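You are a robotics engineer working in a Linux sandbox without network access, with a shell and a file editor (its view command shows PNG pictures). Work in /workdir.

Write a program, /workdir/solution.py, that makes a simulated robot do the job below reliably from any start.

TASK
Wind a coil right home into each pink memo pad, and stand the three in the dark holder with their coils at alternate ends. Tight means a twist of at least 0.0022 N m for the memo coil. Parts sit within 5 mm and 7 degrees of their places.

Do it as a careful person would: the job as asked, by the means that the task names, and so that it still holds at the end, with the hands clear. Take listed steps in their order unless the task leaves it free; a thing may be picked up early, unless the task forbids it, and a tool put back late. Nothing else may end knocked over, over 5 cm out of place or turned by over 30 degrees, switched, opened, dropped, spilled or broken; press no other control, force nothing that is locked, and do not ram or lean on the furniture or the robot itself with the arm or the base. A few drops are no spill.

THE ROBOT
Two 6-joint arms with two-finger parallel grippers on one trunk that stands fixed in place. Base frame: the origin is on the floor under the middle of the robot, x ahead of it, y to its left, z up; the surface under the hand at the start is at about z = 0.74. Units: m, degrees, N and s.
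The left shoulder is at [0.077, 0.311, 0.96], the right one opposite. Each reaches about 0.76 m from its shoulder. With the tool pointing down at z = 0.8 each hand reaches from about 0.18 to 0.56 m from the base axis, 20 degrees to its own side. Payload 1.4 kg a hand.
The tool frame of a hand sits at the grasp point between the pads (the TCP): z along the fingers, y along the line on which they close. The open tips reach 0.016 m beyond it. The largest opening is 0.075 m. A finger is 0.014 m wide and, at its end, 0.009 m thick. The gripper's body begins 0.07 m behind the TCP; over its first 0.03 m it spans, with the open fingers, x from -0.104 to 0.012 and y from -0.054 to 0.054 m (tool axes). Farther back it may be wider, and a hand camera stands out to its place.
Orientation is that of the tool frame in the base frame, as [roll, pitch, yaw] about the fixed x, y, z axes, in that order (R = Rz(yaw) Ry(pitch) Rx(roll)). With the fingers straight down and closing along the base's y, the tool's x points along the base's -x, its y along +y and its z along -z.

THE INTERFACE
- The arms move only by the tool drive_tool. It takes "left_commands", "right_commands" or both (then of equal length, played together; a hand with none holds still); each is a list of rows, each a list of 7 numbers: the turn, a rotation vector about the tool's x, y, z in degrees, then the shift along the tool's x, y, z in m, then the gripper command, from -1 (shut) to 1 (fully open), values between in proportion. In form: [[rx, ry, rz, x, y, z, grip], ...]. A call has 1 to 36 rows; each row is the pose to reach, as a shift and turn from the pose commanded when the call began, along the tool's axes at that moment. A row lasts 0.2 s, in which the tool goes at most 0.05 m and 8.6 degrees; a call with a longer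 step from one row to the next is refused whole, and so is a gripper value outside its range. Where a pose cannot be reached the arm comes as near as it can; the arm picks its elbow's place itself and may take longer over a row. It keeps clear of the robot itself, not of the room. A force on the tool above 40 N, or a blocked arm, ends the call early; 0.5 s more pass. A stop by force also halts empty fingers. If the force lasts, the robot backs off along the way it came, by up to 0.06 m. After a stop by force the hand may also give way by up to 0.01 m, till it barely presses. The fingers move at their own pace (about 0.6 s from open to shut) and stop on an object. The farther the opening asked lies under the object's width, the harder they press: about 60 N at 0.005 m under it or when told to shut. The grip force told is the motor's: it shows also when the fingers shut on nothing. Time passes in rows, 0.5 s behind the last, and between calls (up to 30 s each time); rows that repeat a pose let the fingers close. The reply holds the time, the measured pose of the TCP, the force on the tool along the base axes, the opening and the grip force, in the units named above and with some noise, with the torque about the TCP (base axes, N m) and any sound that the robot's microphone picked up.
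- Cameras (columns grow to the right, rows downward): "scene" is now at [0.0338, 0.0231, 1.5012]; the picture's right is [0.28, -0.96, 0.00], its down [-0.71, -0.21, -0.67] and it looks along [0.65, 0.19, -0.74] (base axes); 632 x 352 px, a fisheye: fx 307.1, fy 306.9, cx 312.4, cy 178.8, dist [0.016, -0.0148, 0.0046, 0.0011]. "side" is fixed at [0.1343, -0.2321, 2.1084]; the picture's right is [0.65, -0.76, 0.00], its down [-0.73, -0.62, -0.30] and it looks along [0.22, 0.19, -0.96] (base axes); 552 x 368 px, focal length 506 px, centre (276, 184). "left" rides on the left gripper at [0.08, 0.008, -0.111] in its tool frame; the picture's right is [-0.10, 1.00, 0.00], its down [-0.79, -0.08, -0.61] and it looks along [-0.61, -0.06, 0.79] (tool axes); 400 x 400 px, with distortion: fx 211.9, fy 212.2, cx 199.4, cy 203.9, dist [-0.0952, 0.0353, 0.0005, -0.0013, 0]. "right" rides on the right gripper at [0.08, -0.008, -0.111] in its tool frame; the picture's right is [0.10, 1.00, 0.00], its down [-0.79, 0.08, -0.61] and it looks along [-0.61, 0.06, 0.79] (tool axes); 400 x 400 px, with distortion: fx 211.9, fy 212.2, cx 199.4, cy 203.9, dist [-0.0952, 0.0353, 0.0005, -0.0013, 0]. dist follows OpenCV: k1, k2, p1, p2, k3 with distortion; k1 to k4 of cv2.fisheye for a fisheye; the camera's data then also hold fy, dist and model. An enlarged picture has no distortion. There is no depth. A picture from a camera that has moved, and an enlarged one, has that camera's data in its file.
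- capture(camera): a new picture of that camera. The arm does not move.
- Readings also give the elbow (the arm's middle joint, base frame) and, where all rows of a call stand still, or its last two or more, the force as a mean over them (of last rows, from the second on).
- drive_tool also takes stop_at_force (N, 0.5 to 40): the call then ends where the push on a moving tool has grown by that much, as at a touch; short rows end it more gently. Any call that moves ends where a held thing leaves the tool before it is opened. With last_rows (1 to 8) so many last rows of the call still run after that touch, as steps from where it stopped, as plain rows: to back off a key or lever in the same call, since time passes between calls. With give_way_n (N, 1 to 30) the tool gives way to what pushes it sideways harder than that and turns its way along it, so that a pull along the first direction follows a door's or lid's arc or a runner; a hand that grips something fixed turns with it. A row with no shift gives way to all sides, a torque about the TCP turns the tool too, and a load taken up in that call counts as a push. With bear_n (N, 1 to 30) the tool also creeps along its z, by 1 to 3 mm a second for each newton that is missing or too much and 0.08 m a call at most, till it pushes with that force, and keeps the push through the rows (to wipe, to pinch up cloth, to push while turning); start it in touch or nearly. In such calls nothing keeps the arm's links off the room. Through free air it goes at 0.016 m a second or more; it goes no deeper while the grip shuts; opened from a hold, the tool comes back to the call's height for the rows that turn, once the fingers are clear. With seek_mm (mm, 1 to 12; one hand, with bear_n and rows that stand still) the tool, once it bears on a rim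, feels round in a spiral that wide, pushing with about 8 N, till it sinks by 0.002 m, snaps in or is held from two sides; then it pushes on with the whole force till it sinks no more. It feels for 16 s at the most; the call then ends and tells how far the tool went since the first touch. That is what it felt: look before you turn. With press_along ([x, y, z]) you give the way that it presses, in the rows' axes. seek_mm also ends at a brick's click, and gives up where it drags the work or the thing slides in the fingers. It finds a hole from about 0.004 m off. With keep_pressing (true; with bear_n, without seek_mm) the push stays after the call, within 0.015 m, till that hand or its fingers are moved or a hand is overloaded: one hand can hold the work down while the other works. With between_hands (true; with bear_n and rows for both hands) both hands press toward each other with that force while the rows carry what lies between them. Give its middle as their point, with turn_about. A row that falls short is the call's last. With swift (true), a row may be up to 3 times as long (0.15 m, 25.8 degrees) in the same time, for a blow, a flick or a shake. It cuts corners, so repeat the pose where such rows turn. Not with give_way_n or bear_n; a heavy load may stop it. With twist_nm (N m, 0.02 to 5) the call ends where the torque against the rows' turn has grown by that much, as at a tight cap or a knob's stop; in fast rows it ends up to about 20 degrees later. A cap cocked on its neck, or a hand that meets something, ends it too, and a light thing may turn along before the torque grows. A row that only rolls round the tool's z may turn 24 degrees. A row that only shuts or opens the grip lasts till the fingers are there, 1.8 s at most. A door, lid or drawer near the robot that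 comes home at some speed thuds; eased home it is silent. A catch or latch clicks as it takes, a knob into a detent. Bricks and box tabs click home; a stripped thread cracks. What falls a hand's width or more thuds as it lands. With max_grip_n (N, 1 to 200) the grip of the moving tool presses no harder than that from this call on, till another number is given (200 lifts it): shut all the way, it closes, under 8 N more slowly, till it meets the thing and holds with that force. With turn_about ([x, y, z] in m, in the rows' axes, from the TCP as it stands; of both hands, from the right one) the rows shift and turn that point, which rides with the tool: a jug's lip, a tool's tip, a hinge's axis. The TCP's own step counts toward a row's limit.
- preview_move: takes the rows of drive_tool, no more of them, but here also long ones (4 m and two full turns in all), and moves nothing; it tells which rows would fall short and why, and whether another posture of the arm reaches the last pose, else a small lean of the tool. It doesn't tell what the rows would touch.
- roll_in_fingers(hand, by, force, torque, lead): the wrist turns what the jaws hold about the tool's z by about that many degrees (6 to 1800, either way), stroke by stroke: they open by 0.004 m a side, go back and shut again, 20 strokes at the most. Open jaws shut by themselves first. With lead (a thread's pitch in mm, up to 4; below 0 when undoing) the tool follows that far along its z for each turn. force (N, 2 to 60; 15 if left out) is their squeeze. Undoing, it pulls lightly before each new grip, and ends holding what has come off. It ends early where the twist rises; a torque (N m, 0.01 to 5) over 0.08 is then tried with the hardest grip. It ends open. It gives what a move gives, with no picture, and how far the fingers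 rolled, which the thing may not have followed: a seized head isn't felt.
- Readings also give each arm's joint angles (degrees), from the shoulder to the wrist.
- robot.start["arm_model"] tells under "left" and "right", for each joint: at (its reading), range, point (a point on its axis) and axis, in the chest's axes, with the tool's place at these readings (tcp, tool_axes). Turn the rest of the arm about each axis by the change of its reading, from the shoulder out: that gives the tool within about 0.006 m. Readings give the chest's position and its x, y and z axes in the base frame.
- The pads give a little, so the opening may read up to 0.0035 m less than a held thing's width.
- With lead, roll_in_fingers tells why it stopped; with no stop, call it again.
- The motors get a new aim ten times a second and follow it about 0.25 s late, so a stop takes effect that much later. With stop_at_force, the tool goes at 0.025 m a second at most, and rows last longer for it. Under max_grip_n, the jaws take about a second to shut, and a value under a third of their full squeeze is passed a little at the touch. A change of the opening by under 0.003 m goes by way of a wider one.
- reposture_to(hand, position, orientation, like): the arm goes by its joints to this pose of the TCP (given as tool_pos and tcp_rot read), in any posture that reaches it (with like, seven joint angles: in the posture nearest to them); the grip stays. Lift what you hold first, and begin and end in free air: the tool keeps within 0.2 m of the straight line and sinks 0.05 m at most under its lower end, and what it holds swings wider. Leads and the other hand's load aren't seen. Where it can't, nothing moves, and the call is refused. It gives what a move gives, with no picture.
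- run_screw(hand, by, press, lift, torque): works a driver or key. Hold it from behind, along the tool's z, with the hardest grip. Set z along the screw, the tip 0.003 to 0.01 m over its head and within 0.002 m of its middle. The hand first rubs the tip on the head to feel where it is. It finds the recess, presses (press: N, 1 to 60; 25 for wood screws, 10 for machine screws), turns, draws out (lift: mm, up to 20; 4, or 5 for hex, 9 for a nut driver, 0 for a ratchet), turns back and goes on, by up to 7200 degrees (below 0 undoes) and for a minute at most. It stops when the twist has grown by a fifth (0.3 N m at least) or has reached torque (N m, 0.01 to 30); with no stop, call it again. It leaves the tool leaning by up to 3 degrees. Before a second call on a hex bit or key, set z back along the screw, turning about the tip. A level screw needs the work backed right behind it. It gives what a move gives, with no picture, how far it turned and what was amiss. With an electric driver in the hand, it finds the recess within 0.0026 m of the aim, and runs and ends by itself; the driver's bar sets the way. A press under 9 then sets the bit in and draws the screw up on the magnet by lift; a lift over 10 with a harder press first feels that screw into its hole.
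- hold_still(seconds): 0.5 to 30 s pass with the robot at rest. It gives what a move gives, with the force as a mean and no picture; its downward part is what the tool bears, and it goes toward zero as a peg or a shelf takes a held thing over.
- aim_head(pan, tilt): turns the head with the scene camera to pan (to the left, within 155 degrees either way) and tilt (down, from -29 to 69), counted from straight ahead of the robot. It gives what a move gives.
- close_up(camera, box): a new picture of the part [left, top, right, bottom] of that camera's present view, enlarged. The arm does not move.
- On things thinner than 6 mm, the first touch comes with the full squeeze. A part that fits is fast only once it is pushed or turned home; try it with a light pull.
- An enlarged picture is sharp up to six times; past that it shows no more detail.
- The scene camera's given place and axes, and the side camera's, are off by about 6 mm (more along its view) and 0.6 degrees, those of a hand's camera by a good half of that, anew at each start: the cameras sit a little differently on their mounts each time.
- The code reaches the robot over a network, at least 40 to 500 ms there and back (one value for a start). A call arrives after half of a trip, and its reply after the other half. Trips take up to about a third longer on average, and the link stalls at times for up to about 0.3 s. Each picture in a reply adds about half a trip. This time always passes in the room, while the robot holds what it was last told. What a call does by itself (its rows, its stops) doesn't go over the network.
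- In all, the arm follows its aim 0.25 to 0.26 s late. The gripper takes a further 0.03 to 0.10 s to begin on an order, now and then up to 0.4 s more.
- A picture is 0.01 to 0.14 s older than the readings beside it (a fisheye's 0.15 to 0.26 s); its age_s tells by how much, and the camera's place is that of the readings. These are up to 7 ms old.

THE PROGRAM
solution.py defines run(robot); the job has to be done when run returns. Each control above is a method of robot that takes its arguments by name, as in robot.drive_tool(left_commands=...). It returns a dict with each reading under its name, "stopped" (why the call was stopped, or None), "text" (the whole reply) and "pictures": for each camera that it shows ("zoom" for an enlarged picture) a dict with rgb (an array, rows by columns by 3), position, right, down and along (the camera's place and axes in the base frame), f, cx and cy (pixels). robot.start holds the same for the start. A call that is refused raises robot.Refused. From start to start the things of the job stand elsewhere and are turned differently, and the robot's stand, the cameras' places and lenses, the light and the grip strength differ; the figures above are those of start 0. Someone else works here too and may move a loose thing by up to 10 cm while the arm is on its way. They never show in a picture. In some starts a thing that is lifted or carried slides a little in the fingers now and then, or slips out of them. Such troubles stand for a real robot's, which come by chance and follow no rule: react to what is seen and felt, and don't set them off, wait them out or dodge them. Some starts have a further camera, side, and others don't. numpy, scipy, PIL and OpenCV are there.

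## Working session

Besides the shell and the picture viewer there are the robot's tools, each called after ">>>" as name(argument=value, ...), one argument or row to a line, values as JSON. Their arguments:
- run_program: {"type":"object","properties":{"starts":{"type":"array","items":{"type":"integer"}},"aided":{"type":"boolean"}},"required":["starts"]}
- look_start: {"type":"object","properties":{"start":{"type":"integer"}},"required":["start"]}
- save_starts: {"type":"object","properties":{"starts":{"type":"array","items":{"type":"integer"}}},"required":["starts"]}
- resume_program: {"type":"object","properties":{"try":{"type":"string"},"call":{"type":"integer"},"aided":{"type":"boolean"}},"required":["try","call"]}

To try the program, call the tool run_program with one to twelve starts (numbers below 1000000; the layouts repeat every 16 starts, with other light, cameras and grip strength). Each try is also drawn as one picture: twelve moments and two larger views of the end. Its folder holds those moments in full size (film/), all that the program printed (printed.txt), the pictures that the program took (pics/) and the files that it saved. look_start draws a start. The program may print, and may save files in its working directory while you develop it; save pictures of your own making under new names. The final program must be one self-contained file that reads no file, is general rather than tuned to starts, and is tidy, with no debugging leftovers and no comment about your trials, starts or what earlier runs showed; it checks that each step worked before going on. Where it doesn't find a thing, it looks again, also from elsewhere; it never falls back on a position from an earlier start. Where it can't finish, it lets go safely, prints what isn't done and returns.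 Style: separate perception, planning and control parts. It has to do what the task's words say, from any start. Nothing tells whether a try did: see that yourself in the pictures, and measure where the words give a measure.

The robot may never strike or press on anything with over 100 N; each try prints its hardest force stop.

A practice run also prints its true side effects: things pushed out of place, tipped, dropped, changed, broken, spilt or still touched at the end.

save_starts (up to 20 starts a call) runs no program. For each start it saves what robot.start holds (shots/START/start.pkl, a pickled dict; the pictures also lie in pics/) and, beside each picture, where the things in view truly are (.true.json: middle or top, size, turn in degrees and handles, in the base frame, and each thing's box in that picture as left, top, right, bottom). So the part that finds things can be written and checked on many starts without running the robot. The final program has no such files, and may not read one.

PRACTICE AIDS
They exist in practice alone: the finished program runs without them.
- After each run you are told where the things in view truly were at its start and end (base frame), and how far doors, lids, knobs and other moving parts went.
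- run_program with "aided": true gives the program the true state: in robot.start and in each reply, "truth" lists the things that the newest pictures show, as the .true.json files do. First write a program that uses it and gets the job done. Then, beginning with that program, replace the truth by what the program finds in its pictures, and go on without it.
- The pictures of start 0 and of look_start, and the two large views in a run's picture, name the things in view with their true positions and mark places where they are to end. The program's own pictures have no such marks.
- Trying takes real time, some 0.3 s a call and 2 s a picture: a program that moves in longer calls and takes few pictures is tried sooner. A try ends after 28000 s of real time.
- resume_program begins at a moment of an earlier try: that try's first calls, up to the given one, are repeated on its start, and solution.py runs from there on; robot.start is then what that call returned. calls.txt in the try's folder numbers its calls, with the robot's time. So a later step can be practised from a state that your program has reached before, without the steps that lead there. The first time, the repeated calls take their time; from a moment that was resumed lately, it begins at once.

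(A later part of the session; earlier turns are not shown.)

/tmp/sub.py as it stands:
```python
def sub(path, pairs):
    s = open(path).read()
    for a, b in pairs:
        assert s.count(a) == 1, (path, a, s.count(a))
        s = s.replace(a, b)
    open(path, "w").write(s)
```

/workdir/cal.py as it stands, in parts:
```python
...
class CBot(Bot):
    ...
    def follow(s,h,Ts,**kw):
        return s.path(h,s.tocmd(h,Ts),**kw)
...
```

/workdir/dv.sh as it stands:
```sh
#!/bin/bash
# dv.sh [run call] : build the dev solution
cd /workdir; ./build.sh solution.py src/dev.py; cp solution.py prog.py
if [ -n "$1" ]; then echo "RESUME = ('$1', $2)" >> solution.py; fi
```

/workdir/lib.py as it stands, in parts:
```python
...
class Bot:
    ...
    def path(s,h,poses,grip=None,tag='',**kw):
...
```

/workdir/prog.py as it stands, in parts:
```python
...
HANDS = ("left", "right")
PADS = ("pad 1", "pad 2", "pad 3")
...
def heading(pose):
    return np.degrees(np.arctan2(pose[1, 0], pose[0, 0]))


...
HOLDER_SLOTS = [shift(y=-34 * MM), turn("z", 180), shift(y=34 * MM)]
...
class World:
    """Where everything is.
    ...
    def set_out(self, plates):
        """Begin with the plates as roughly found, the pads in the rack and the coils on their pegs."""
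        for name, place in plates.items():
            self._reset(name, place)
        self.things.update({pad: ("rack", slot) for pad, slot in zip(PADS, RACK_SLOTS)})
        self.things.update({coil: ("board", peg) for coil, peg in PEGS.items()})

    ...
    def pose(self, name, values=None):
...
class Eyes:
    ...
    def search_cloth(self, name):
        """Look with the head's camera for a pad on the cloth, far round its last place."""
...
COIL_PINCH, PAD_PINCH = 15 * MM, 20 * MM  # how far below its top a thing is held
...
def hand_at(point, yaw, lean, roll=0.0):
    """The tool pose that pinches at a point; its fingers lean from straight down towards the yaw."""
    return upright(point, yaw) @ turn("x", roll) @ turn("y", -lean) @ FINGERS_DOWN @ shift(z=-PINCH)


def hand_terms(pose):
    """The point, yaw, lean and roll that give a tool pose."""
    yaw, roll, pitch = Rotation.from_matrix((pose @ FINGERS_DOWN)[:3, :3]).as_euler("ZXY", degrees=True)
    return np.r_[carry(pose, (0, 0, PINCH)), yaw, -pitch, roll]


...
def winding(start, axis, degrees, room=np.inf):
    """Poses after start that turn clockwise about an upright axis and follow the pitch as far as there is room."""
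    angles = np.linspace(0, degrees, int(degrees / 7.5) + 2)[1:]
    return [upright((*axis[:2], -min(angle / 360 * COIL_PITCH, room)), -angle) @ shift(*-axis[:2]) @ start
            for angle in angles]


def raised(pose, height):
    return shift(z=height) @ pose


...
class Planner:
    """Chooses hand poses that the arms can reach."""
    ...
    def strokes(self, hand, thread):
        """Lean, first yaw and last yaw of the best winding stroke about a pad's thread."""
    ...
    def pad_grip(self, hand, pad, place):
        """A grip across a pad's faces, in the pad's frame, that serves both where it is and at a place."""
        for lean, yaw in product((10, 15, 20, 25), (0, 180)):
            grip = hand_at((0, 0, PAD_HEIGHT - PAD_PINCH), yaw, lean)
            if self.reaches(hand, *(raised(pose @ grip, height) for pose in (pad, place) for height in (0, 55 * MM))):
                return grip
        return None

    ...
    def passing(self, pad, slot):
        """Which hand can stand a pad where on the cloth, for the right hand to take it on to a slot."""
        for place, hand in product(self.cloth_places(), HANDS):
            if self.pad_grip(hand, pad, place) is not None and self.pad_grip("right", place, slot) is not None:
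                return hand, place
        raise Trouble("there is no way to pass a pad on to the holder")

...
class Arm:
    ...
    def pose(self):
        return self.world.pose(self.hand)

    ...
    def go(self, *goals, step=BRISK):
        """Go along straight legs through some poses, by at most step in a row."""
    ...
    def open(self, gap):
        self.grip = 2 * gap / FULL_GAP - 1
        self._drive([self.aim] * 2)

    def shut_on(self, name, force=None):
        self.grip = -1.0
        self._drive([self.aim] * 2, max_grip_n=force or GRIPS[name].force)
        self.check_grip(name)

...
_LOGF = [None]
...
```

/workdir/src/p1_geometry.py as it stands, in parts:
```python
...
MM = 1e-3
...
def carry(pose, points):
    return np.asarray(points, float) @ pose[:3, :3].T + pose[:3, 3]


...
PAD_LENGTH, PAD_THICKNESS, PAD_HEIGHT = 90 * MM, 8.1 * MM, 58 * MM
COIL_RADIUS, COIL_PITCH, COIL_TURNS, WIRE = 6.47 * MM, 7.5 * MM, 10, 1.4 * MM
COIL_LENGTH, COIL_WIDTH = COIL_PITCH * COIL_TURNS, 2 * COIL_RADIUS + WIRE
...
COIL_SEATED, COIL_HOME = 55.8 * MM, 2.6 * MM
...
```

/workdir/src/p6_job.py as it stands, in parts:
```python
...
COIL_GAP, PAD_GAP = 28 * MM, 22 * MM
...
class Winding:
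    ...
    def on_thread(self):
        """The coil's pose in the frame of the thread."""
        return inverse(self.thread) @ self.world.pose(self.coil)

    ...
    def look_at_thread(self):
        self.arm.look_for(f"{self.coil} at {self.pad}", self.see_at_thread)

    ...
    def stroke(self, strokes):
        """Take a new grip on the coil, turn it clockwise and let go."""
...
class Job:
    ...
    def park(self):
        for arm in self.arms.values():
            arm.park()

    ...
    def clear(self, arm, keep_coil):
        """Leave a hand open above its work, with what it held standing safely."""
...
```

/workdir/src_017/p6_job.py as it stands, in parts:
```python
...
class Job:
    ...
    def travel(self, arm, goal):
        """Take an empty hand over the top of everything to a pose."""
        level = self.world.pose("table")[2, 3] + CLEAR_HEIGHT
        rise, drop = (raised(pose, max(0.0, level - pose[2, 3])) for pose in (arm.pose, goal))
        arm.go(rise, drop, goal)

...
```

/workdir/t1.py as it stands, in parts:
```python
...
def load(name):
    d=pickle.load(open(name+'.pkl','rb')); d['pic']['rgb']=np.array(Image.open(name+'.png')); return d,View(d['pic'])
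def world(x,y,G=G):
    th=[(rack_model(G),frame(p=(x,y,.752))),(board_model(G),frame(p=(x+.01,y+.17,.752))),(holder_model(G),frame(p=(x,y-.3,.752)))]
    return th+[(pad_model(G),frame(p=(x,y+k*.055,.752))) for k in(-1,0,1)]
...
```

```bash
cd /workdir && cat src/p5_control.py
```

```text
# ---------------------------------------------------------------------------
# Control
# ---------------------------------------------------------------------------

FULL_GAP = 75 * MM
CLEAR_HEIGHT = 0.14  # above the table
BRISK, STEADY, GENTLE, CREEPING = 30 * MM, 12 * MM, 6 * MM, 2 * MM  # per row
TOUCH, CONTACT = 3.5, 6.0  # newtons

# The fingers slip on a coil that is home at many times the twist that makes it tight.
Grip = namedtuple("Grip", "width force")
GRIPS = {**dict.fromkeys(COILS, Grip(COIL_WIDTH, 8)), **dict.fromkeys(PADS, Grip(PAD_THICKNESS, 20))}


class Arm:
    """Drives one arm to true poses; the planner turns those into the robot's own."""

    def __init__(self, robot, hand, world, planner):
        self.robot, self.hand, self.world, self.planner = robot, hand, world, planner
        self.aim = world.arms[hand].tool
        self.grip = 2 * min(world.arms[hand].gap, FULL_GAP) / FULL_GAP - 1
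        self.force = np.zeros(3)

    @property
    def pose(self):
        return self.world.pose(self.hand)

    @property
    def gap(self):
        return self.world.arms[self.hand].gap

    @property
    def is_shut(self):
        return self.grip == -1

    @property
    def pressing(self):
        return np.linalg.norm(self.force) > CONTACT

    def _drive(self, aims, **options):
        """Play poses as rows, each relative to the aim at which its call begins."""
        for first in range(0, len(aims), 36):
            batch = aims[first:first + 36]
            steps = [inverse(self.aim) @ aim for aim in batch]
            rows = [[*Rotation.from_matrix(step[:3, :3]).as_rotvec(degrees=True).tolist(),
                     *step[:3, 3].tolist(), float(self.grip)] for step in steps]
            reply = self.robot.drive_tool(**{f"{self.hand}_commands": rows}, **options)
            self.world.note(reply)
            self.force = np.array(reply.get(f"{self.hand}_mean force", reply[f"{self.hand}_ft_force"]))
            self.aim, reading = batch[-1], self.world.arms[self.hand].tool
            distance, angle = apart(self.aim, reading)
            LOG("      drive", self.hand, len(rows), STEP(reading, self.aim), self.force, self.gap, reply["stopped"] or "")
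            if reply["stopped"] or (not self.pressing and (distance > 6 * MM or angle > 2)):
                self.aim = reading
            if reply["stopped"]:
                raise Trouble(f"the {self.hand} arm was stopped: {reply['stopped']}")

    def follow(self, poses):
        """Go through true poses, passing over any on the way that are out of reach."""
        aims = [self.aim]
        for pose in [pose for pose in poses[:-1] if self.planner.joints_for(self.hand, pose) is not None] + poses[-1:]:
            aims += glide(aims[-1], self.planner.command(self.hand, pose), 45 * MM, 8.2)
        self._drive(aims[1:] + aims[-1:])

    def go(self, *goals, step=BRISK):
        """Go along straight legs through some poses, by at most step in a row."""
        for legs, tolerance in ((goals, 6 * MM), (goals[-1:], 12 * MM)):
            poses = [self.pose @ inverse(self.world.arms[self.hand].tool) @ self.aim]
            for goal in legs:
                poses += glide(poses[-1], goal, step)
            self.follow(poses[1:])
            if apart(self.pose, goals[-1])[0] < (12 * MM if self.pressing else tolerance):
                return
            if self.pressing:
                break
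        raise Trouble(f"the {self.hand} hand did not get to where it was sent")

    def travel(self, goal):
        """Take the empty hand over the top of everything to a pose."""
        level = self.world.pose("table")[2, 3] + CLEAR_HEIGHT
        rise, drop = (raised(pose, max(0.0, level - pose[2, 3])) for pose in (self.pose, goal))
        self.go(rise, drop, goal)

    def park(self):
        self.travel(self.planner.parking(self.hand))

    def rise(self, height, step=GENTLE):
        self.go(raised(self.pose, height), step=step)

    def settle(self, goal, tolerance, about=None):
        """Lead the aim on until the readings agree with a pose nearby, or the hand meets something.

        The tolerance holds at the origin and along the axes of a pose that rides with the tool.
        """
        lever = np.eye(4) if about is None else inverse(goal) @ about
        wanted = self.planner.command(self.hand, goal) @ lever
        for _ in range(10):
            miss = difference(inverse(self.world.arms[self.hand].tool @ lever) @ wanted, np.eye(4))
            if self.pressing or (abs(miss) < tolerance).all():
                return
            aim = self.aim @ lever @ nudge(0.7 * miss * (abs(miss) > tolerance / 2)) @ inverse(lever)
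            self._drive(glide(self.aim, aim, STEADY) + [aim])

    def creep(self, way):
        """A short straight move of the aim, which keeps the lead that it has been given."""
        step = difference(*(self.planner.command(self.hand, pose) for pose in (shift(*way) @ self.pose, self.pose)))
        count = int(np.linalg.norm(way) / CREEPING) + 1
        aims = [displaced(self.aim, part * step) for part in np.linspace(0, 1, count + 1)[1:]]
        self._drive(aims + aims[-1:] * 3)

    def touch_down(self, depth):
        """Lower what is held until it bears, which should be after about that depth."""
        free, start = min(self.force[2], 1.0), self.pose[2, 3]
        step = depth - 1 * MM
        while self.force[2] - free < TOUCH:
            if start - self.pose[2, 3] > depth + 15 * MM:
                raise Trouble(f"the {self.hand} hand met nothing to set its load on")
            self.creep((0, 0, -max(step, 1.5 * MM)))
            step = 0.0

    def open(self, gap):
        self.grip = 2 * gap / FULL_GAP - 1
        self._drive([self.aim] * 2)

    def shut_on(self, name, force=None):
        self.grip = -1.0
        self._drive([self.aim] * 2, max_grip_n=force or GRIPS[name].force)
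        self.check_grip(name)

    def check_grip(self, name):
        if abs(self.gap - GRIPS[name].width) > 3 * MM:
            raise Trouble(f"{name} is not between the fingers")

    def look_for(self, name, see):
        """Call see() until it is content: twice from here, then, if the fingers are open, from other sides."""
        if see() or see():
            return
        if not self.is_shut:
            x, y, z, yaw, lean, _ = hand_terms(self.pose)
            for swing in (30, -30, 60):
                pose = hand_at((x, y, z + 10 * MM), yaw + swing, lean)
                if self.planner.reaches(self.hand, pose):
                    self.go(pose, step=STEADY)
                    if see():
                        return
        raise Trouble(f"{name} was not found")
```

```bash
cd /workdir && cat src/p6_job.py
```

```text
# ---------------------------------------------------------------------------
# The job: winding the coils
# ---------------------------------------------------------------------------

COIL_GAP, PAD_GAP = 28 * MM, 22 * MM
NEAR_ENOUGH = spread(0.8, 0.8 * MM)
OVER_THREAD = spread(0.8, (0.5 * MM, 0.5 * MM, 1.2 * MM))
OVER_SLOT = spread((0.6, 0.8, 0.2), (1.2 * MM, 0.25 * MM, 1.5 * MM))


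class Winding:
    """Takes one coil off its peg and winds it home into a pad that stands in the rack."""

    def __init__(self, arm, eyes, coil, pad):
        self.arm, self.eyes, self.world, self.planner = arm, eyes, arm.world, arm.planner
        self.coil, self.pad = coil, pad

    @property
    def thread(self):
        return self.world.pose(self.pad) @ THREAD

    @property
    def on_thread(self):
        """The coil's pose in the frame of the thread."""
        return inverse(self.thread) @ self.world.pose(self.coil)

    @property
    def degrees_left(self):
        return (self.on_thread[2, 3] - COIL_HOME) / COIL_PITCH * 360

    @property
    def pinch_point(self):
        """Where the coil is held for a stroke."""
        return carry(self.thread, (0, 0, max(self.on_thread[2, 3] + COIL_LENGTH - COIL_PINCH, PAD_HEIGHT + 15 * MM)))

    def run(self):
        strokes = self.planner.strokes(self.arm.hand, self.thread)
        LOG("bind", self.coil, self.pad, strokes)
        if self.world.bearer(self.coil) not in (self.arm.hand, self.pad):
            self.take(strokes.lean)
        if self.world.bearer(self.coil) == self.arm.hand:
            self.enter(strokes)
        else:
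            self.arm.travel(raised(hand_at(self.pinch_point, (strokes.first + strokes.last) / 2, strokes.lean), 30 * MM))
        self.wind(strokes)

    def see_coil(self):
        sight = self.eyes.look(self.arm.hand, self.eyes.around(self.coil))
        return self.eyes.see_coil(sight, self.coil) or self.eyes.see_coil(sight, self.coil, reach=9 * MM)

    def see_at_thread(self):
        end_of_pad = carry(self.world.pose(self.pad), [(-PAD_LENGTH / 2, 0, PAD_HEIGHT / 2), (0, 0, PAD_HEIGHT)])
        sight = self.eyes.look(self.arm.hand, np.vstack([self.eyes.around(self.coil), end_of_pad]))
        seen = self.eyes.see_pad(sight, self.pad) and self.eyes.see_coil(sight, self.coil)
        LOG("   coil on thread", STEP(self.on_thread, np.eye(4)))
        return seen

    def look_at_thread(self):
        self.arm.look_for(f"{self.coil} at {self.pad}", self.see_at_thread)

    def take(self, lean):
        arm, coil = self.arm, self.coil
        arm.open(35 * MM)
        arm.travel(raised(self.planner.coil_grip(arm.hand, self.world.pose(coil), lean), 30 * MM))
        arm.look_for(coil, self.see_coil)
        grip = self.planner.coil_grip(arm.hand, self.world.pose(coil), lean)
        arm.go(grip, step=GENTLE)
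        arm.settle(grip, NEAR_ENOUGH)
        arm.shut_on(coil)
        self.world.put(coil, arm.hand)
        arm.go(raised(grip, 35 * MM), step=GENTLE)
        arm.go(raised(grip, 85 * MM), step=STEADY)
        arm.check_grip(coil)
        self.see_coil()

    def holding_at(self, point, yaw):
        """The tool pose at that yaw which has the held coil upright, its foot at a point."""
        held = inverse(self.world.pose(self.coil)) @ self.arm.pose
        return upright(point, yaw - hand_terms(held)[3]) @ held

    def enter(self, strokes):
        """Set the coil's end on the first hole and turn it in until it stands by itself."""
        arm, coil = self.arm, self.coil
        yaw = self.planner.entry_yaw(arm.hand, self.thread, strokes)

        def over_thread(height):
            return self.holding_at(carry(self.thread, (0, 0, PAD_HEIGHT)) + (0, 0, height), yaw)

        clear = raised(arm.pose, max(0.0, PAD_HEIGHT + 20 * MM - self.on_thread[2, 3]))
        arm.go(clear, over_thread(20 * MM), over_thread(14 * MM), step=STEADY)
        self.look_at_thread()
        self.world.centre_on(arm.hand, carry(self.world.pose(coil), (0, 0, COIL_LENGTH - COIL_PINCH)))
        arm.go(over_thread(3 * MM), step=CREEPING)
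        for _ in range(4):
            arm.settle(over_thread(3 * MM), OVER_THREAD, self.world.pose(coil))
            self.look_at_thread()
            if np.linalg.norm(self.on_thread[:2, 3]) < 1 * MM:
                break
        seated = over_thread(COIL_SEATED - PAD_HEIGHT)
        try:
            arm.go(seated, step=CREEPING)
            arm.follow(winding(seated, self.world.pose(coil)[:3, 3], yaw - strokes.last))
            self.look_at_thread()
            if self.on_thread[2, 3] > COIL_SEATED - 1.2 * MM or np.linalg.norm(self.on_thread[:2, 3]) > 3.5 * MM:
                raise Trouble(f"{coil} did not enter {self.pad}")
        except Trouble:
            arm.go(seated, raised(seated, 15 * MM), step=CREEPING)
            raise
        self.world.put(coil, self.pad)

    def stroke(self, strokes):
        """Take a new grip on the coil, turn it clockwise and let go."""
        degrees = strokes.first - strokes.last
        point, room = self.pinch_point, max(self.on_thread[2, 3] - COIL_HOME, 0.0)
        grip = hand_at(point, strokes.first, strokes.lean)
        self.arm.go(grip)
        self.arm.shut_on(self.coil)
        self.arm.follow(winding(grip, point, degrees, room))
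        self.arm.open(COIL_GAP)
        turned = min(degrees, room / COIL_PITCH * 360)
        self.world.put(self.coil, self.pad, self.world.pose(self.coil) @ screwed(-turned))

    def wind(self, strokes):
        """Turn stroke by stroke until the coil stays put under the fingers, tighten it, and see that it is home."""
        advance = span = strokes.first - strokes.last
        self.arm.open(COIL_GAP)
        self.look_at_thread()
        while advance > 0.4 * span:
            before = self.degrees_left
            for _ in range(int(np.clip(before / span - 1, 1, 3))):
                self.stroke(strokes)
            self.look_at_thread()
            advance = before - self.degrees_left
            LOG("   wind", round(before), round(self.degrees_left), span)
        stopped_at = self.degrees_left
        self.stroke(strokes)
        self.arm.rise(30 * MM, STEADY)
        self.look_at_thread()
        LOG("   home", round(self.degrees_left))
        if max(stopped_at, self.degrees_left) > 100:
            raise Trouble(f"{self.coil} stopped before it was home")
        home = upright((0, 0, self.on_thread[2, 3]), heading(self.on_thread)) @ screwed(-self.degrees_left)
        self.world.put(self.coil, self.pad, self.thread @ home)
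        self.world.tight.add(self.coil)

    def put_back(self):
        """Return the held coil to its peg."""
        arm, peg = self.arm, self.world.pose("board") @ PEGS[self.coil]
        yaw = hand_terms(self.planner.coil_grip(arm.hand, peg, hand_terms(arm.pose)[4]))[3]
        arm.go(self.holding_at(carry(peg, (0, 0, 85 * MM)), yaw), step=STEADY)
        self.see_coil()
        over = self.holding_at(carry(peg, (0, 0, 35 * MM)), yaw)
        arm.go(over, step=GENTLE)
        arm.settle(over, NEAR_ENOUGH)
        arm.touch_down(self.world.pose(self.coil)[2, 3] - peg[2, 3] - 2 * MM)
        self.world.put(self.coil, "board")


# ---------------------------------------------------------------------------
# The job: standing the pads in the holder
# ---------------------------------------------------------------------------

class Placing:
    """Brings one pad, with its coil, to its slot in the holder."""

    def __init__(self, arms, eyes, pad, slot):
        self.arms, self.eyes, self.world, self.planner = arms, eyes, eyes.world, arms["right"].planner
        self.pad, self.slot = pad, slot

    @property
    def pose(self):
        return self.world.pose(self.pad)

    @property
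    def goal(self):
        return self.world.pose("holder") @ self.slot

    @property
    def offset(self):
        """The pad's pose in the frame of its slot."""
        return inverse(self.goal) @ self.pose

    @property
    def in_place(self):
        distance, angle = apart(self.pose, self.goal)
        return self.world.bearer(self.pad) == "holder" and distance < 4.5 * MM and angle < 6

    def run(self):
        left, right = self.arms["left"], self.arms["right"]
        if not stands(self.pose):
            self.stand_up()
        if self.world.bearer(self.pad) == "holder" and abs(self.offset[1, 3]) < 3 * MM:
            self.approach(right, self.goal)
        else:
            if self.planner.pad_grip("right", self.pose, self.goal) is None:
                hand, place = self.planner.passing(self.pose, self.goal)
                LOG("passing", hand, place[:3, 3], heading(place))
                (right if hand == "left" else left).park()
                self.take(self.arms[hand], place)
                self.stand_on_cloth(self.arms[hand], place)
                self.look(self.arms[hand])
            left.park()
            self.take(right, self.goal)
            self.enter_slot(right)
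            self.slide_to_stop(right, 6 * MM)
        for _ in range(2):
            if abs(self.offset[0, 3]) > 3 * MM:
                self.take(right, self.goal)
                self.slide_to_stop(right, 3 * MM)
        if not self.in_place:
            raise Trouble(f"{self.pad} is not in its place in the holder")

    def see(self, arm):
        coil = self.world.borne_by(self.pad)
        sight = self.eyes.look(arm.hand, np.vstack([self.eyes.around(self.pad), self.eyes.around(coil)]))
        return self.eyes.see_pad(sight, self.pad, coil)

    def look(self, arm):
        arm.look_for(self.pad, lambda: self.see(arm))

    def approach(self, arm, place):
        """Bring the open hand over the pad and measure it; gives a grip that also serves at a place."""
        grip = self.planner.pad_grip(arm.hand, self.pose, place)
        if grip is None:
            raise Trouble(f"{self.pad} is out of the {arm.hand} hand's reach")
        LOG("take", self.pad, arm.hand, hand_terms(grip))
        arm.open(PAD_GAP + 6 * MM * (self.world.bearer(self.pad) != "holder"))
        arm.travel(raised(self.pose @ grip, 55 * MM))
        self.look(arm)
        return grip

    def take(self, arm, place):
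        grip = self.approach(arm, place)
        goal = self.pose @ grip
        if apart(arm.pose, goal)[1] > 15:
            arm.go(raised(goal, 55 * MM), step=STEADY)
        arm.go(raised(goal, 35 * MM), goal, step=GENTLE)
        arm.settle(goal, NEAR_ENOUGH)
        arm.shut_on(self.pad)
        self.world.put(self.pad, arm.hand)

    def holding_at(self, arm, pose):
        """The tool pose that has the held pad at a pose."""
        return pose @ inverse(self.pose) @ arm.pose

    def bring_over(self, arm, place):
        """Carry the pad low and round the front of the fixtures, where it is seen how it hangs in the fingers."""
        front, _, level = self.world.pose("rack")[:3, 3] + (-0.14, 0, WALL_HEIGHT + 18 * MM)
        legs = [upright((min(pose[0, 3], front), pose[1, 3], level), heading(pose)) for pose in (self.pose, place)]
        arm.rise(level - self.pose[2, 3])
        arm.go(*(self.holding_at(arm, pose) for pose in legs), step=20 * MM)
        arm.check_grip(self.pad)
        self.see(arm)
        arm.go(*(self.holding_at(arm, pose) for pose in (legs[-1], raised(place, level - place[2, 3]))), step=STEADY)

    def let_go(self, arm, bearer):
        self.world.put(self.pad, bearer)
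        arm.open(PAD_GAP)
        arm.rise(55 * MM)

    def stand_on_cloth(self, arm, place):
        """The pad may have slid down in the fingers, so the cloth is found by touch."""
        self.bring_over(arm, place)
        over = self.holding_at(arm, raised(place, 12 * MM))
        arm.go(over, step=GENTLE)
        arm.settle(over, NEAR_ENOUGH)
        arm.touch_down(self.pose[2, 3] - place[2, 3] - 4 * MM)
        LOG("   down", (self.pose[:3, 3] - place[:3, 3]) * 1e3)
        self.let_go(arm, "table")

    def move_by_coil(self, arm, grip, poses):
        """Take a lying pad by the end of its coil, lead it just above the cloth through some poses and set it down."""
        arm.open(COIL_GAP)
        arm.travel(raised(self.pose @ grip, 45 * MM))
        self.look(arm)
        goal = self.pose @ grip
        arm.go(raised(goal, 20 * MM), goal, step=GENTLE)
        arm.settle(goal, NEAR_ENOUGH)
        arm.shut_on(self.world.borne_by(self.pad), GRIPS[self.pad].force)
        arm.go(*(raised(pose @ grip, 10 * MM) for pose in (self.pose, *poses)), step=GENTLE)
        arm.settle(raised(poses[-1] @ grip, 10 * MM), NEAR_ENOUGH)
        arm.touch_down(6 * MM)
        self.world.put(self.pad, "table", poses[-1])
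        arm.open(COIL_GAP)
        arm.rise(45 * MM)
        self.look(arm)

    def stand_up(self):
        """Draw the fallen pad to where there is room, and tip it up on its foot."""
        hand, face, place, drag_grip, tip_grip = self.planner.tipping(self.pose)
        self.world.tight.discard(self.world.borne_by(self.pad))
        LOG("tipping", hand, face, place[:3, 3], heading(place), hand_terms(self.pose @ drag_grip))
        self.move_by_coil(self.arms[hand], drag_grip, [tipped(place, face, 90)])
        self.move_by_coil(self.arms[hand], tip_grip, [tipped(place, face, angle) for angle in (70, 50, 25)] + [place])
        self.arms[hand].park()

    def line_up(self, arm, aside):
        """Hold the pad just above the slot's walls, short of the end stop and a little to one side."""
        def over_slot():
            return self.goal @ shift(-6 * MM, aside, WALL_HEIGHT + 6 * MM)

        arm.go(self.holding_at(arm, over_slot()), step=2 * CREEPING)
        for _ in range(5):
            arm.settle(self.holding_at(arm, over_slot()), OVER_SLOT, over_slot())
            self.look(arm)
            ends = carry(self.offset, [(-22 * MM, 0, 0), (PAD_LENGTH / 2, 0, 0)])
            LOG("   ends", (ends * 1e3).ravel())
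            if abs(ends[:, 1] - aside).max() < 0.4 * MM and ends[1, 0] < PAD_LENGTH / 2 - 3 * MM:
                return

    def enter_slot(self, arm):
        self.bring_over(arm, self.goal @ shift(x=-6 * MM))
        self.look(arm)
        self.world.centre_on(arm.hand, carry(self.pose, (0, 0, PAD_HEIGHT - PAD_PINCH)))
        for aside in (0, 0, 0.6, -0.6, 1.2, -1.2):
            self.line_up(arm, aside * MM)
            for height in (WALL_HEIGHT - 5 * MM, WALL_HEIGHT - 11 * MM):
                if not arm.pressing:
                    arm.creep((0, 0, height - self.offset[2, 3]))
            LOG("   entry", self.offset[:3, 3] * 1e3, arm.force)
            self.look(arm)
            if self.offset[2, 3] < WALL_HEIGHT - 7 * MM:
                return
        raise Trouble(f"{self.pad} does not go into its slot")

    def slide_to_stop(self, arm, height):
        """Move the pad along its slot at that height, set it down and measure it."""
        x, _, z = self.offset[:3, 3]
        arm.creep(self.goal[:3, :3] @ (-1 * MM - x, 0, height - z))
        arm.touch_down(self.offset[2, 3] - 1 * MM)
        LOG("   down", self.offset[:3, 3] * 1e3)
        self.let_go(arm, "holder")
        self.look(arm)
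        LOG("   in slot", STEP(self.offset, np.eye(4)))


# ---------------------------------------------------------------------------
# The job as a whole
# ---------------------------------------------------------------------------

class Job:
    TRIES = 4

    def __init__(self, robot):
        self.robot = robot
        self.mishaps = (Trouble, robot.Refused, np.linalg.LinAlgError)
        self.world = World(robot.start)
        self.eyes = Eyes(robot, self.world)
        self.planner = Planner(self.world)
        self.arms = {hand: Arm(robot, hand, self.world, self.planner) for hand in HANDS}
        self.windings = {coil: Winding(self.arms["left"], self.eyes, coil, pad) for coil, pad in zip(COILS, PADS)}
        self.placings = {pad: Placing(self.arms, self.eyes, pad, slot) for pad, slot in zip(PADS, HOLDER_SLOTS)}

    def park(self):
        for arm in self.arms.values():
            arm.park()

    def find_fixtures(self):
        self.park()
        for pan, tilt in ((0, 55), (20, 50), (-20, 50), (0, 42), (0, 66)):
            self.robot.aim_head(pan=pan, tilt=tilt)
            self.world.note(self.robot.hold_still(seconds=0.5))
            if self.eyes.survey():
                return
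        raise Trouble("the rack, the holder and the coils' board were not all found")

    def calibrate(self, arm, fixture):
        """Look at a fixture from several sides, to learn how the arm and its camera are off."""
        seen, point = 0, self.world.pose(fixture)[:3, 3]
        for yaw, lean, distance in ((0, 15, 0.17), (40, 25, 0.13), (-45, 15, 0.14), (-90, 25, 0.12), (-20, 35, 0.13),
                                    (20, 15, 0.2), (-60, 25, 0.19), (0, 35, 0.18), (-30, 5, 0.15)):
            pose = self.planner.view_of(arm.hand, point, yaw * SIDE[arm.hand], lean, distance)
            if pose is not None:
                arm.travel(pose)
                seen += self.world.observe(self.eyes.capture(arm.hand), search=0.06 if seen else 0.15)
            if seen == 5:
                return
        if seen < 3:
            raise Trouble(f"the {arm.hand} hand's camera did not find the {fixture}")

    def clear(self, arm, keep_coil):
        """Leave a hand open above its work, with what it held standing safely."""
        held = self.world.borne_by(arm.hand)
        if held is not None and arm.gap < GRIPS[held].width / 2:
            self.world.let_fall(held)
        elif held in PADS:
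            place = self.planner.resting_place(arm.hand, inverse(self.world.pose(held)) @ arm.pose)
            self.placings[held].stand_on_cloth(arm, place)
        elif held in COILS:
            if keep_coil:
                return
            self.windings[held].put_back()
        if arm.is_shut:
            arm.open(COIL_GAP)
        if arm.pose[2, 3] < self.world.pose("table")[2, 3] + CLEAR_HEIGHT + 20 * MM:
            with suppress(Trouble):
                arm.rise(40 * MM)

    def persist(self, step, *arguments, pad=None):
        """Do a step. After a mishap, clear the hands, look for its pad again and go on from there."""
        for _ in range(self.TRIES - 1):
            try:
                return step(*arguments)
            except self.mishaps as mishap:
                print(f"Trying again: {mishap}")
            for arm in self.arms.values():
                self.clear(arm, keep_coil=True)
            if pad is not None:
                self.park()
                self.eyes.search_cloth(pad)
        return step(*arguments)

    def deliver(self, pad):
        """Stand a pad in the holder. If it fell over on the way, tighten its coil again there."""
        coil = self.world.borne_by(pad)
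        self.placings[pad].run()
        if coil not in self.world.tight:
            Winding(self.arms["right"], self.eyes, coil, pad).run()
            self.placings[pad].run()

    def work(self):
        left, right = self.arms["left"], self.arms["right"]
        self.persist(self.find_fixtures)
        self.persist(self.calibrate, right, "holder")
        self.persist(right.park)
        self.persist(self.calibrate, left, "rack")
        for coil in COILS:
            self.persist(self.windings[coil].run)
        first, middle, last = PADS
        for pad in (first, last, middle, first, last):  # the outer two again, as the middle one went in between
            self.persist(self.deliver, pad, pad=pad)

    def shortfalls(self):
        for coil, pad in zip(COILS, PADS):
            if coil not in self.world.tight:
                yield f"{coil} is not wound home into {pad}"
            if pad not in self.world.things or not self.placings[pad].in_place:
                yield f"{pad} does not stand in its place in the holder"

    def run(self):
        try:
            self.work()
        except self.mishaps as mishap:
            print(f"Giving up: {mishap}")
            for arm in self.arms.values():
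                with suppress(*self.mishaps):
                    self.clear(arm, keep_coil=False)
        for arm in self.arms.values():
            with suppress(*self.mishaps):
                arm.park()
        missing = list(self.shortfalls())
        print("Not done: " + "; ".join(missing) if missing else "Done: three bound pads stand in the holder.")


def run(robot):
    Job(robot).run()
```

```bash
cd /workdir && cat src/dev.py src/faults.py; cat ph3.py; cat lg.sh; cat /tmp/sub.py; cat reach2.py
```

```text
# ---- development wrapper ----
import pickle as _pk, time as _time, traceback as _tb, os as _os
np.set_printoptions(precision=2, suppress=True, linewidth=200)
_LOGF = [None]
def LOG(*a): print(*a, file=_LOGF[0], flush=True)
def STEP(a, b):
    d = difference(a, b)
    return "deg %s mm %s" % (np.degrees(d[:3]), d[3:] * 1e3)
def _pack(r):
    r = dict(r)
    if r.get("pictures"):
        r["pictures"] = {k: {**p, "rgb": cv2.imencode(".png", p["rgb"])[1].tobytes()} for k, p in r["pictures"].items()}
    return r
def _unpack(r):
    r = dict(r)
    if r.get("pictures"):
        r["pictures"] = {k: {**p, "rgb": cv2.imdecode(np.frombuffer(p["rgb"], np.uint8), 1)} for k, p in r["pictures"].items()}
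    return r
class EndOfTape(BaseException): pass
class Proxy:
    def __init__(s, robot, tape=None, n=0):
        s._r = robot; s._tape = tape; s._n = n; s._out = []
        s.Refused = robot.Refused if robot else type("Refused", (Exception,), {})
        s.start = _unpack(tape[0][2]) if tape else robot.start
        s._out.append(("start", {}, _pack(s.start))); s._truth = {}
    def __getattr__(s, name):
        def call(**kw):
            i = len(s._out)
            if i <= s._n and i < len(s._tape):
                if s._tape[i][0] != name and name == "drive_tool":
                    LOG("      (replay: extra drive)"); return _unpack([c for c in s._out if c[0] in ("drive_tool", "start")][-1][2])
                while s._tape[i][0] != name:
                    LOG("      (replay: skipped %d %s)" % (i, s._tape[i][0])); s._out.append(s._tape[i]); i += 1
                    if i >= len(s._tape): raise EndOfTape()
                r = _unpack(s._tape[i][2]); s._out.append(s._tape[i])
            elif s._r is None: raise EndOfTape()
            else:
                r = getattr(s._r, name)(**kw); s._out.append((name, kw, _pack(r)))
            if name in ("capture", "close_up"):
                LOG("      #%d %s %s" % (i, name, kw))
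                if name == "close_up" and "truth" in r:
                    LOG("        truth", "; ".join("%s %s y%s t%s f%s" % (t["name"][-4:], t["centre"], t["yaw"], t["tilt"], t["foot_top_z"][0]) for t in r["truth"] if "leaflet" not in t["name"]))
            for k in r:
                if "sound" in k: LOG("      #%d SOUND" % i, r[k])
            return r
        return call
_run = run
def run(robot):
    import copy
    tape = _pk.load(open("/workdir/runs/%s/tape.pkl" % RESUME[0], "rb")) if RESUME else None
    p = Proxy(robot, tape, RESUME[1] if RESUME else 0)
    _LOGF[0] = open("log.txt", "w"); snaps = []
    def wrap(m):
        orig = getattr(Eyes, m)
        def f(self, sight, *a, **k):
            w = self.world
            snaps.append((len(p._out) - 1, m, a, copy.deepcopy(dict(values=w.values, covariance=w.covariance, things=w.things, playing=w.playing, arms={h: tuple(x) for h, x in w.arms.items()}))))
            return orig(self, sight, *a, **k)
        setattr(Eyes, m, f)
    wrap("see_pad"); wrap("see_coil")
    t0 = _time.time()
    try: _run(p)
    except Exception: LOG(_tb.format_exc()); print(_tb.format_exc()[-260:])
    finally:
        _pk.dump(p._out, open("tape.pkl", "wb")); _pk.dump(snaps, open("snaps.pkl", "wb")); print("real %.0f s" % (_time.time() - t0))
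RESUME = None

# ---- development only: injected faults ----
FAULTS = ["tip 0 0.1 20 0", "tip 0 0.5 -20 0", "tip 0 0.9 20 0", "tip 1 0.2 -20 0", "tip 1 0.7 20 0", "tip 1 0.9 -25 30",
          "tip 2 0.1 -20 0", "tip 2 0.5 20 0", "tip 2 0.8 -20 0", "tip 3 0.3 20 0", "tip 3 0.6 -20 0", "tip 3 0.95 -20 0"]
def _pick():
    for k, f in enumerate(FAULTS):
        try:
            _os.close(_os.open("/tmp/fault_%d" % k, _os.O_CREAT | _os.O_EXCL)); return f
        except FileExistsError: pass
    return "none"
def _drop(arm):
    arm.open(24 * MM); arm.grip = -1.0; arm._drive([arm.aim] * 4)
    raise Trouble("injected drop")
def _once(cls, name, new, nth=0):
    old = getattr(cls, name); n = [0]
    def f(self, *a, **k):
        n[0] += 1
        return new(old, self, *a, **k) if n[0] - 1 == nth else old(self, *a, **k)
    setattr(cls, name, f)
def _inject(f):
    print("FAULT", f)
    if f in ("coil_early", "pad_early", "coil_high"):
        old = Arm.shut_on; done = []
        def shut_on(self, name):
            old(self, name)
            if not done and name.startswith(f[:3]):
                done.append(1); self.world.put(name, self.hand); self.rise(30 * MM if f == "coil_high" else 12 * MM); _drop(self)
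        Arm.shut_on = shut_on
    if f.startswith("moved"):
        d, yaw = {"moved1": ((-0.04, 0.08, 0), 35), "moved2": ((-0.02, -0.09, 0), 70), "moved3": ((0.003, -0.02, 0), 5)}[f]
        def new(old, self, arm, place):
            other = shift(*d) @ place @ turn("z", yaw); grip = inverse(self.pose) @ arm.pose
            if not self.planner.reaches(arm.hand, other @ grip, raised(other @ grip, 0.055)): other = shift(*(np.array(d) * (1, -1, 1))) @ place @ turn("z", yaw)
            old(self, arm, other); print("moved to", other[:3, 3], heading(other))
            _once(Placing, "look", lambda o, s, a: s.world.put(s.pad, "table", place))
        _once(Placing, "stand_on_cloth", new)
    if f in ("entry_miss", "entry_beside"):
        def new(old, self, strokes):
            keep = Winding.holding_at; d = (0.005, 0, 0) if f == "entry_miss" else (-0.009, 0, 0)
            Winding.holding_at = lambda s, point, yaw: keep(s, point + d, yaw)
            try: old(self, strokes)
            finally: Winding.holding_at = keep
        _once(Winding, "enter", new)
    if f == "slot_miss":
        def new(old, self, arm, aside):
            old(self, arm, aside); raise Trouble("injected")
        _once(Placing, "line_up", new, 2)
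    if f == "give_up":
        def look(self): raise Trouble("injected")
        old = Winding.look_at_thread
        Winding.look_at_thread = lambda self: look(self) if self.coil == "coil 2" else old(self)
    if f == "see_fail":
        old = Arm.look_for; n = [0]
        def look_for(self, name, see):
            n[0] += 1; fails = [0 if self.is_shut else (2, 0, 0, 3, 0, 0, 0, 9, 0, 0, 0)[n[0] % 11]]
            def see2():
                fails[0] -= 1
                return fails[0] < 0 and see()
            return old(self, name, see2)
        Arm.look_for = look_for
    if f == "pad_holder":
        def new(old, self, arm, aside):
            old(self, arm, aside); _drop(arm)
        _once(Placing, "line_up", new)
    if f == "pad_carry":
        def new(old, self, arm, place):
            old(self, arm, place); _drop(arm)
        _once(Placing, "bring_over", new)
    if f.startswith("tip"):
        _, nth, part, roll, yaw = f.split()
        def new(old, self, arm, place):
            front, _, level = self.world.pose("rack")[:3, 3] + (-0.14, 0, WALL_HEIGHT + 18 * MM)
            legs = [upright((min(pose[0, 3], front), pose[1, 3], level), heading(pose)) for pose in (self.pose, place)]
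            arm.rise(level - self.pose[2, 3])
            a, b = (hand_terms(self.holding_at(arm, p)) for p in legs)
            t = a + float(part) * (b - a)
            arm.go(self.holding_at(arm, legs[0]), hand_at(t[:3], t[3] + float(yaw), t[4], t[5] + float(roll)), step=20 * MM)
            _drop(arm)
        _once(Placing, "bring_over", new, int(nth))
        td = Arm.touch_down
        def touch_down(self, depth):
            if self.gap > 0.011: self.robot.close_up(camera="scene", box=[230, 150, 420, 340])
            td(self, depth)
            if self.gap > 0.011: self.robot.close_up(camera="scene", box=[230, 150, 420, 340])
        Arm.touch_down = touch_down
    if f == "coil_carry":
        def new(old, self, strokes):
            self.arm.go(shift(y=-0.05) @ self.arm.pose); _drop(self.arm)
        _once(Winding, "enter", new)
_run_dev = run
def run(robot):
    _inject(FAULT or _pick()); _run_dev(robot)
FAULT = None
"""ph3.py PREFIX : every backward turn (>=1.5 deg) of a coil that was home"""
import sys,re,glob
n=0
for f in sorted(glob.glob(f'/workdir/runs/{sys.argv[1]}*/log.txt')):
    hist={0:[],1:[],2:[]}; ctx=''
    for l in open(f):
        if re.match(r'(bind|take|tipping|   home|   wind)',l): ctx=re.sub(r'\s+',' ',l.rstrip())[:48]
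        if 'truth' in l:
            th=re.findall(r'(pad|coil) \[([-\d.]+), ([-\d.]+), ([-\d.]+)\] y([-\d.]+) t(\d+)',l)
            pads=[tuple(map(float,t[1:])) for t in th if t[0]=='pad']; coils=[tuple(map(float,t[1:])) for t in th if t[0]=='coil']
            if len(pads)==3 and len(coils)==3:
                for k in range(3):
                    c,p=coils[k],pads[k]
                    if p[4]<10 and abs(((p[0]-c[0])**2+(p[1]-c[1])**2)**.5-.044)<.003 and c[2]-p[2]<0.0135:
                        hist[k].append(((c[3]-p[3]+180)%360-180,ctx))
    for k,h in hist.items():
        if not h: continue
        n+=1; best=h[0][0]; 
        for ph,ctx in h:
            if ph-best>=2.5: print(f.split('/')[-2],k,best,'->',ph,ctx); best=ph
            best=min(best,ph)
        if -67<h[-1][0]<-55: print(f.split('/')[-2],k,'seq',[int(p) for p,_ in h[:6]],[c for _,c in h[:4]])
print(n,'coils')
#!/bin/bash
# lg.sh RUN from_pattern n
awk -v p="$2" '$0 ~ p {f=1} f' runs/$1/log.txt | grep -v "      fit\|capture {\|close_up {\|observe\|   plain\|   coil \[" | sed -E 's/ ?(pad|coil) \[0\.(51[0-9]|4[67][0-9]), -0\.(25|18)[0-9], 0\.7[89][12]\] y[-0-9.]+ t0 f0.75[24];?//g' | cut -c1-170 | head -$3
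def sub(path, pairs):
    s = open(path).read()
    for a, b in pairs:
        assert s.count(a) == 1, (path, a, s.count(a))
        s = s.replace(a, b)
    open(path, "w").write(s)
import pickle, numpy as np
from prog import *
import prog
prog._LOGF[0] = open('/dev/null','w')
tape = pickle.load(open('runs/021_start36/tape.pkl','rb'))
st = prog._unpack(tape[0][2])
w = World(st); pl = Planner(w)
print(np.degrees(w.chains['left'].limits).round(), np.degrees(w.chains['right'].limits).round())
for hand, xy in (("left",(0.35,0.1)),("right",(0.35,-0.05)),("right",(0.35,-0.2)),("left",(0.5,0.17)),("left",(0.35,0.25))):
    print(hand, xy)
    for lean, z in ((60,0.81),(50,0.81),(40,0.75),(20,0.75),(0,0.75),(-15,0.75),(-30,0.75),(-50,0.81),(-60,0.81)):
        print("%4d"%lean, "".join("#" if pl.reaches(hand, hand_at((*xy,z), yaw, lean)) else "." for yaw in range(-180,181,10)))
print("     "+"".join("|" if y%90==0 else " " for y in range(-180,181,10)))
```

```bash
cd /workdir && cp -r src src_025 && python3 - <<'E'
import sys; sys.path.insert(0,'/tmp')
from sub import sub
sub('src/p4_planning.py',[
('''        """A grip across a pad's faces, in the pad's frame, that serves both where it is and at a place."""
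        for lean, yaw in product((10, 15, 20, 25), (0, 180)):
''','''        """A grip across a pad's faces, in the pad's frame, that serves both where it is and at a place.

        With its wide side towards the coil (yaw 180) the hand has to lean more, to stay clear of it.
        """
        for lean, yaw in ((10, 0), (15, 0), (20, 0), (20, 180), (25, 0), (25, 180), (30, 180)):
''')])
E
cat > reach3.py <<'E'
import pickle, glob, numpy as np, prog
from prog import *
prog._LOGF[0] = open('/dev/null','w')
st = pickle.load(open('shots/0/start.pkl','rb'))
rng=np.random.default_rng(0)
from collections import Counter
for X,Y in ((0.515,0.03),(0.515,0.08),(0.515,0.13),(0.465,0.18)):
  C=[Counter() for _ in range(3)]
  for rep in range(12):
    w = World(st); pl = Planner(w)
    dx,dy=rng.normal(0,0.004,2)
    w.set_out({"rack":(X+dx,Y+dy,0),"holder":(X+dx,Y-0.3+dy,0),"board":(X+.01,Y+.17,0)})
    for h in HANDS: w.values[w.part[h+" joints"]]=np.radians(rng.normal(0,1.7,6))
    for k,(pad,slot) in enumerate(zip(PADS,HOLDER_SLOTS)):
        goal=w.pose("holder")@slot
        t=lambda g: (int(round(abs(hand_terms(g)[3]))),int(round(hand_terms(g)[4])))
        g=pl.pad_grip("right",w.pose(pad),goal)
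        if g is not None: C[k][("direct",t(g))]+=1
        else:
            try:
                hand,place=pl.passing(w.pose(pad),goal)
                C[k][(hand,round(place[1,3],2),round(heading(place)),t(pl.pad_grip(hand,w.pose(pad),place)),t(pl.pad_grip("right",place,goal)))]+=1
            except Trouble: C[k]["none"]+=1
  print(X,Y)
  for c in C: print("  ",dict(c))
E
./dv.sh && ls shots | head -3 && time python3 reach3.py
```

```text
0
1
10
0.515 0.03
   {('direct', (0, 20)): 8, ('direct', (0, 15)): 4}
   {('left', np.float64(0.02), -80, (0, 15), (180, 20)): 8, ('left', np.float64(0.02), -80, (0, 20), (180, 20)): 4}
   {('left', np.float64(0.02), -60, (0, 10), (0, 10)): 12}
0.515 0.08
   {('direct', (0, 25)): 10, ('left', np.float64(0.02), -60, (0, 15), (0, 10)): 1, ('direct', (0, 20)): 1}
   {('left', np.float64(0.02), -80, (0, 15), (180, 20)): 1, ('left', np.float64(0.02), -80, (0, 10), (180, 20)): 11}
   {('left', np.float64(0.02), -60, (0, 10), (0, 10)): 12}
0.515 0.13
   {('left', np.float64(0.02), -60, (0, 10), (0, 10)): 12}
   {('left', np.float64(0.02), -80, (0, 10), (180, 20)): 12}
   {('left', np.float64(0.02), -60, (0, 10), (0, 10)): 12}
0.465 0.18
   {('left', np.float64(0.02), -60, (0, 10), (0, 10)): 11, ('left', np.float64(0.02), -40, (0, 10), (0, 10)): 1}
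   {('left', np.float64(0.02), -80, (0, 10), (180, 20)): 12}
   {('left', np.float64(0.02), -60, (0, 10), (0, 10)): 11, ('left', np.float64(0.02), -40, (0, 10), (0, 10)): 1}
real	0m51.427s
user	0m51.524s
sys	0m0.088s
```

```bash
cd /workdir && python3 - <<'E'
import sys; sys.path.insert(0,'/tmp')
from sub import sub
sub('src/p6_job.py',[
('''    @property
    def pinch_point(self):
        """Where the coil is held for a stroke."""
        return carry(self.thread, (0, 0, max(self.on_thread[2, 3] + COIL_LENGTH - COIL_PINCH, PAD_HEIGHT + 15 * MM)))

''',''),
('''            self.arm.travel(raised(hand_at(self.pinch_point, (strokes.first + strokes.last) / 2, strokes.lean), 30 * MM))
''','''            over = carry(self.world.pose(self.coil), (0, 0, COIL_LENGTH + 20 * MM))
            self.arm.travel(hand_at(over, (strokes.first + strokes.last) / 2, strokes.lean))
'''),
('''        """Take a new grip on the coil, turn it clockwise and let go."""
        degrees = strokes.first - strokes.last
        point, room = self.pinch_point, max(self.on_thread[2, 3] - COIL_HOME, 0.0)
        grip = hand_at(point, strokes.first, strokes.lean)
        self.arm.go(grip)
        self.arm.shut_on(self.coil)
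        self.arm.follow(winding(grip, point, degrees, room))
        self.arm.open(COIL_GAP)
        turned = min(degrees, room / COIL_PITCH * 360)
        self.world.put''','''        """Take a new grip on the coil, high enough to stay off the pad, turn it clockwise and let go."""
        degrees = strokes.first - strokes.last
        turned = np.clip(self.degrees_left, 0, degrees)
        sink = turned / 360 * COIL_PITCH
        height = max(self.on_thread[2, 3] + COIL_LENGTH - COIL_PINCH, PAD_HEIGHT + 15 * MM + sink)
        point = carry(self.thread, (0, 0, height))
        grip = hand_at(point, strokes.first, strokes.lean)
        self.arm.go(grip)
        self.arm.shut_on(self.coil)
        self.arm.follow(winding(grip, point, degrees, sink))
        self.arm.open(COIL_GAP)
        self.world.put'''),
('''        stopped_at = self.degrees_left
        self.stroke(strokes)
        self.arm.rise''','''        stopped_at = self.degrees_left
        self.stroke(strokes)
        self.look_at_thread()
        self.stroke(strokes._replace(first=strokes.last + 40))
        self.arm.rise'''),
('''    TRIES = 4
''','''    TRIES = 5
'''),
('''        for _ in range(self.TRIES - 1):
            try:
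                return step(*arguments)
            except self.mishaps as mishap:
                print(f"Trying again: {mishap}")
            for arm in self.arms.values():
                self.clear(arm, keep_coil=True)
            if pad is not None:
                self.park()
                self.eyes.search_cloth(pad)
        return step(*arguments)
''','''        for attempt in range(1, self.TRIES + 1):
            try:
                if attempt > 1:
                    self.recover(pad)
                return step(*arguments)
            except self.mishaps as mishap:
                if attempt == self.TRIES:
                    raise
                print(f"Trying again: {mishap}")
'''),
('''    def persist(self, step, *arguments, pad=None):
        """Do a step. After a mishap, clear the hands, look for its pad again and go on from there."""
''','''    def recover(self, pad):
        """Clear the hands. If a pad was on its way, look for it; any coil may have been brushed loose."""
        for arm in self.arms.values():
            self.clear(arm, keep_coil=True)
        if pad is not None:
            self.world.tight.clear()
            self.park()
            self.eyes.search_cloth(pad)

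    def persist(self, step, *arguments, pad=None):
        """Do a step. After a mishap, recover and go on from there."""
'''),
])
E
sed -n '/^def fit_pad/,/^# ---/p' src/p2_perception.py; grep ^MAP runs/026_start0/log.txt | head -70
```

```text
def fit_pad(views, scene, guesses, pivot, doubt, bound=None):
    """A pad's pose in the camera's frame, or None if the pictures show none near the guesses.

    The doubt is that of a turn about a pivot in the pad, and of a shift, in the pad's axes.
    If the pad has a coil in it, bound is the coil's pose in the pad. The first guess is favoured.
    """
    if bound is not None:
        image = WireImage(views[-1], scene, (guesses[0] @ bound @ shift(z=COIL_LENGTH / 2))[2, 3])

    def fit_from(guess):
        def poses_of(values):
            pose = guess @ shift(*pivot) @ nudge(values) @ inverse(shift(*pivot))
            return {"pad": pose} if bound is None else {"pad": pose, "coil": pose @ bound}

        def find(values, reach):
            poses = poses_of(values)
            staged = {**scene, "pad": (PAD, poses["pad"])}
            view = views[0] if reach > 5 else views[-1]
            marks = [find_edges(view, staged, "pad", reach), find_paper(view, staged, "pad", reach)]
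            if bound is not None:
                image.scene = staged
                marks.append(image.find_wire(poses["coil"], min(reach, 4)))
            return marks

        fit = adjust(find, poses_of, np.zeros(6), np.diag(doubt ** -2), np.zeros(6), (8, 6, 5, 3, 2))
        wire, missing_wire = fit.agreeing[2:].sum(), (fit.sought - fit.agreeing)[2:].sum()
        LOG("      fit", fit.agreeing, fit.sought, STEP(inverse(guesses[0]) @ poses_of(fit.values)["pad"], np.eye(4)))
        if fit.agreeing.sum() < max(15, 0.25 * fit.sought.sum()) or (bound is not None and wire < max(6, missing_wire)):
            return -np.inf, None
        return fit.agreeing.sum() - 2 * missing_wire + 4 * (guess is guesses[0]), poses_of(fit.values)["pad"]

    return max(map(fit_from, guesses), key=lambda pair: pair[0])[1]
MAP left 5 0.0 0.24 ..##...    
MAP left 5 0.0 0.27 .#######   
MAP left 5 0.0 0.3 ########   
MAP left 5 0.0 0.33 ########   
MAP left 5 0.1 0.24 ..##...#   
MAP left 5 0.1 0.27 .#######   
MAP left 5 0.1 0.3 ########   
MAP left 5 0.1 0.33 ########   
MAP left 30 0.0 0.24 ..##...    
MAP left 30 0.0 0.27 ####...    
MAP left 30 0.0 0.3 #####..    
MAP left 30 0.0 0.33 #######    
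MAP left 30 0.1 0.24  .#....    
MAP left 30 0.1 0.27  ###...    
MAP left 30 0.1 0.3  ####..#   
MAP left 30 0.1 0.33  #######   
MAP right 5 0.0 0.24     ...##..
MAP right 5 0.0 0.27    #######.
MAP right 5 0.0 0.3    ########
MAP right 5 0.0 0.33    ########
MAP right 5 -0.1 0.24    #...##..
MAP right 5 -0.1 0.27    #######.
MAP right 5 -0.1 0.3    ########
MAP right 5 -0.1 0.33    ########
MAP right 30 0.0 0.24     ....#..
MAP right 30 0.0 0.27     ...####
MAP right 30 0.0 0.3     ..#####
MAP right 30 0.0 0.33     #######
MAP right 30 -0.1 0.24     ....#. 
MAP right 30 -0.1 0.27     ...### 
MAP right 30 -0.1 0.3    #..#### 
MAP right 30 -0.1 0.33    ####### 
```

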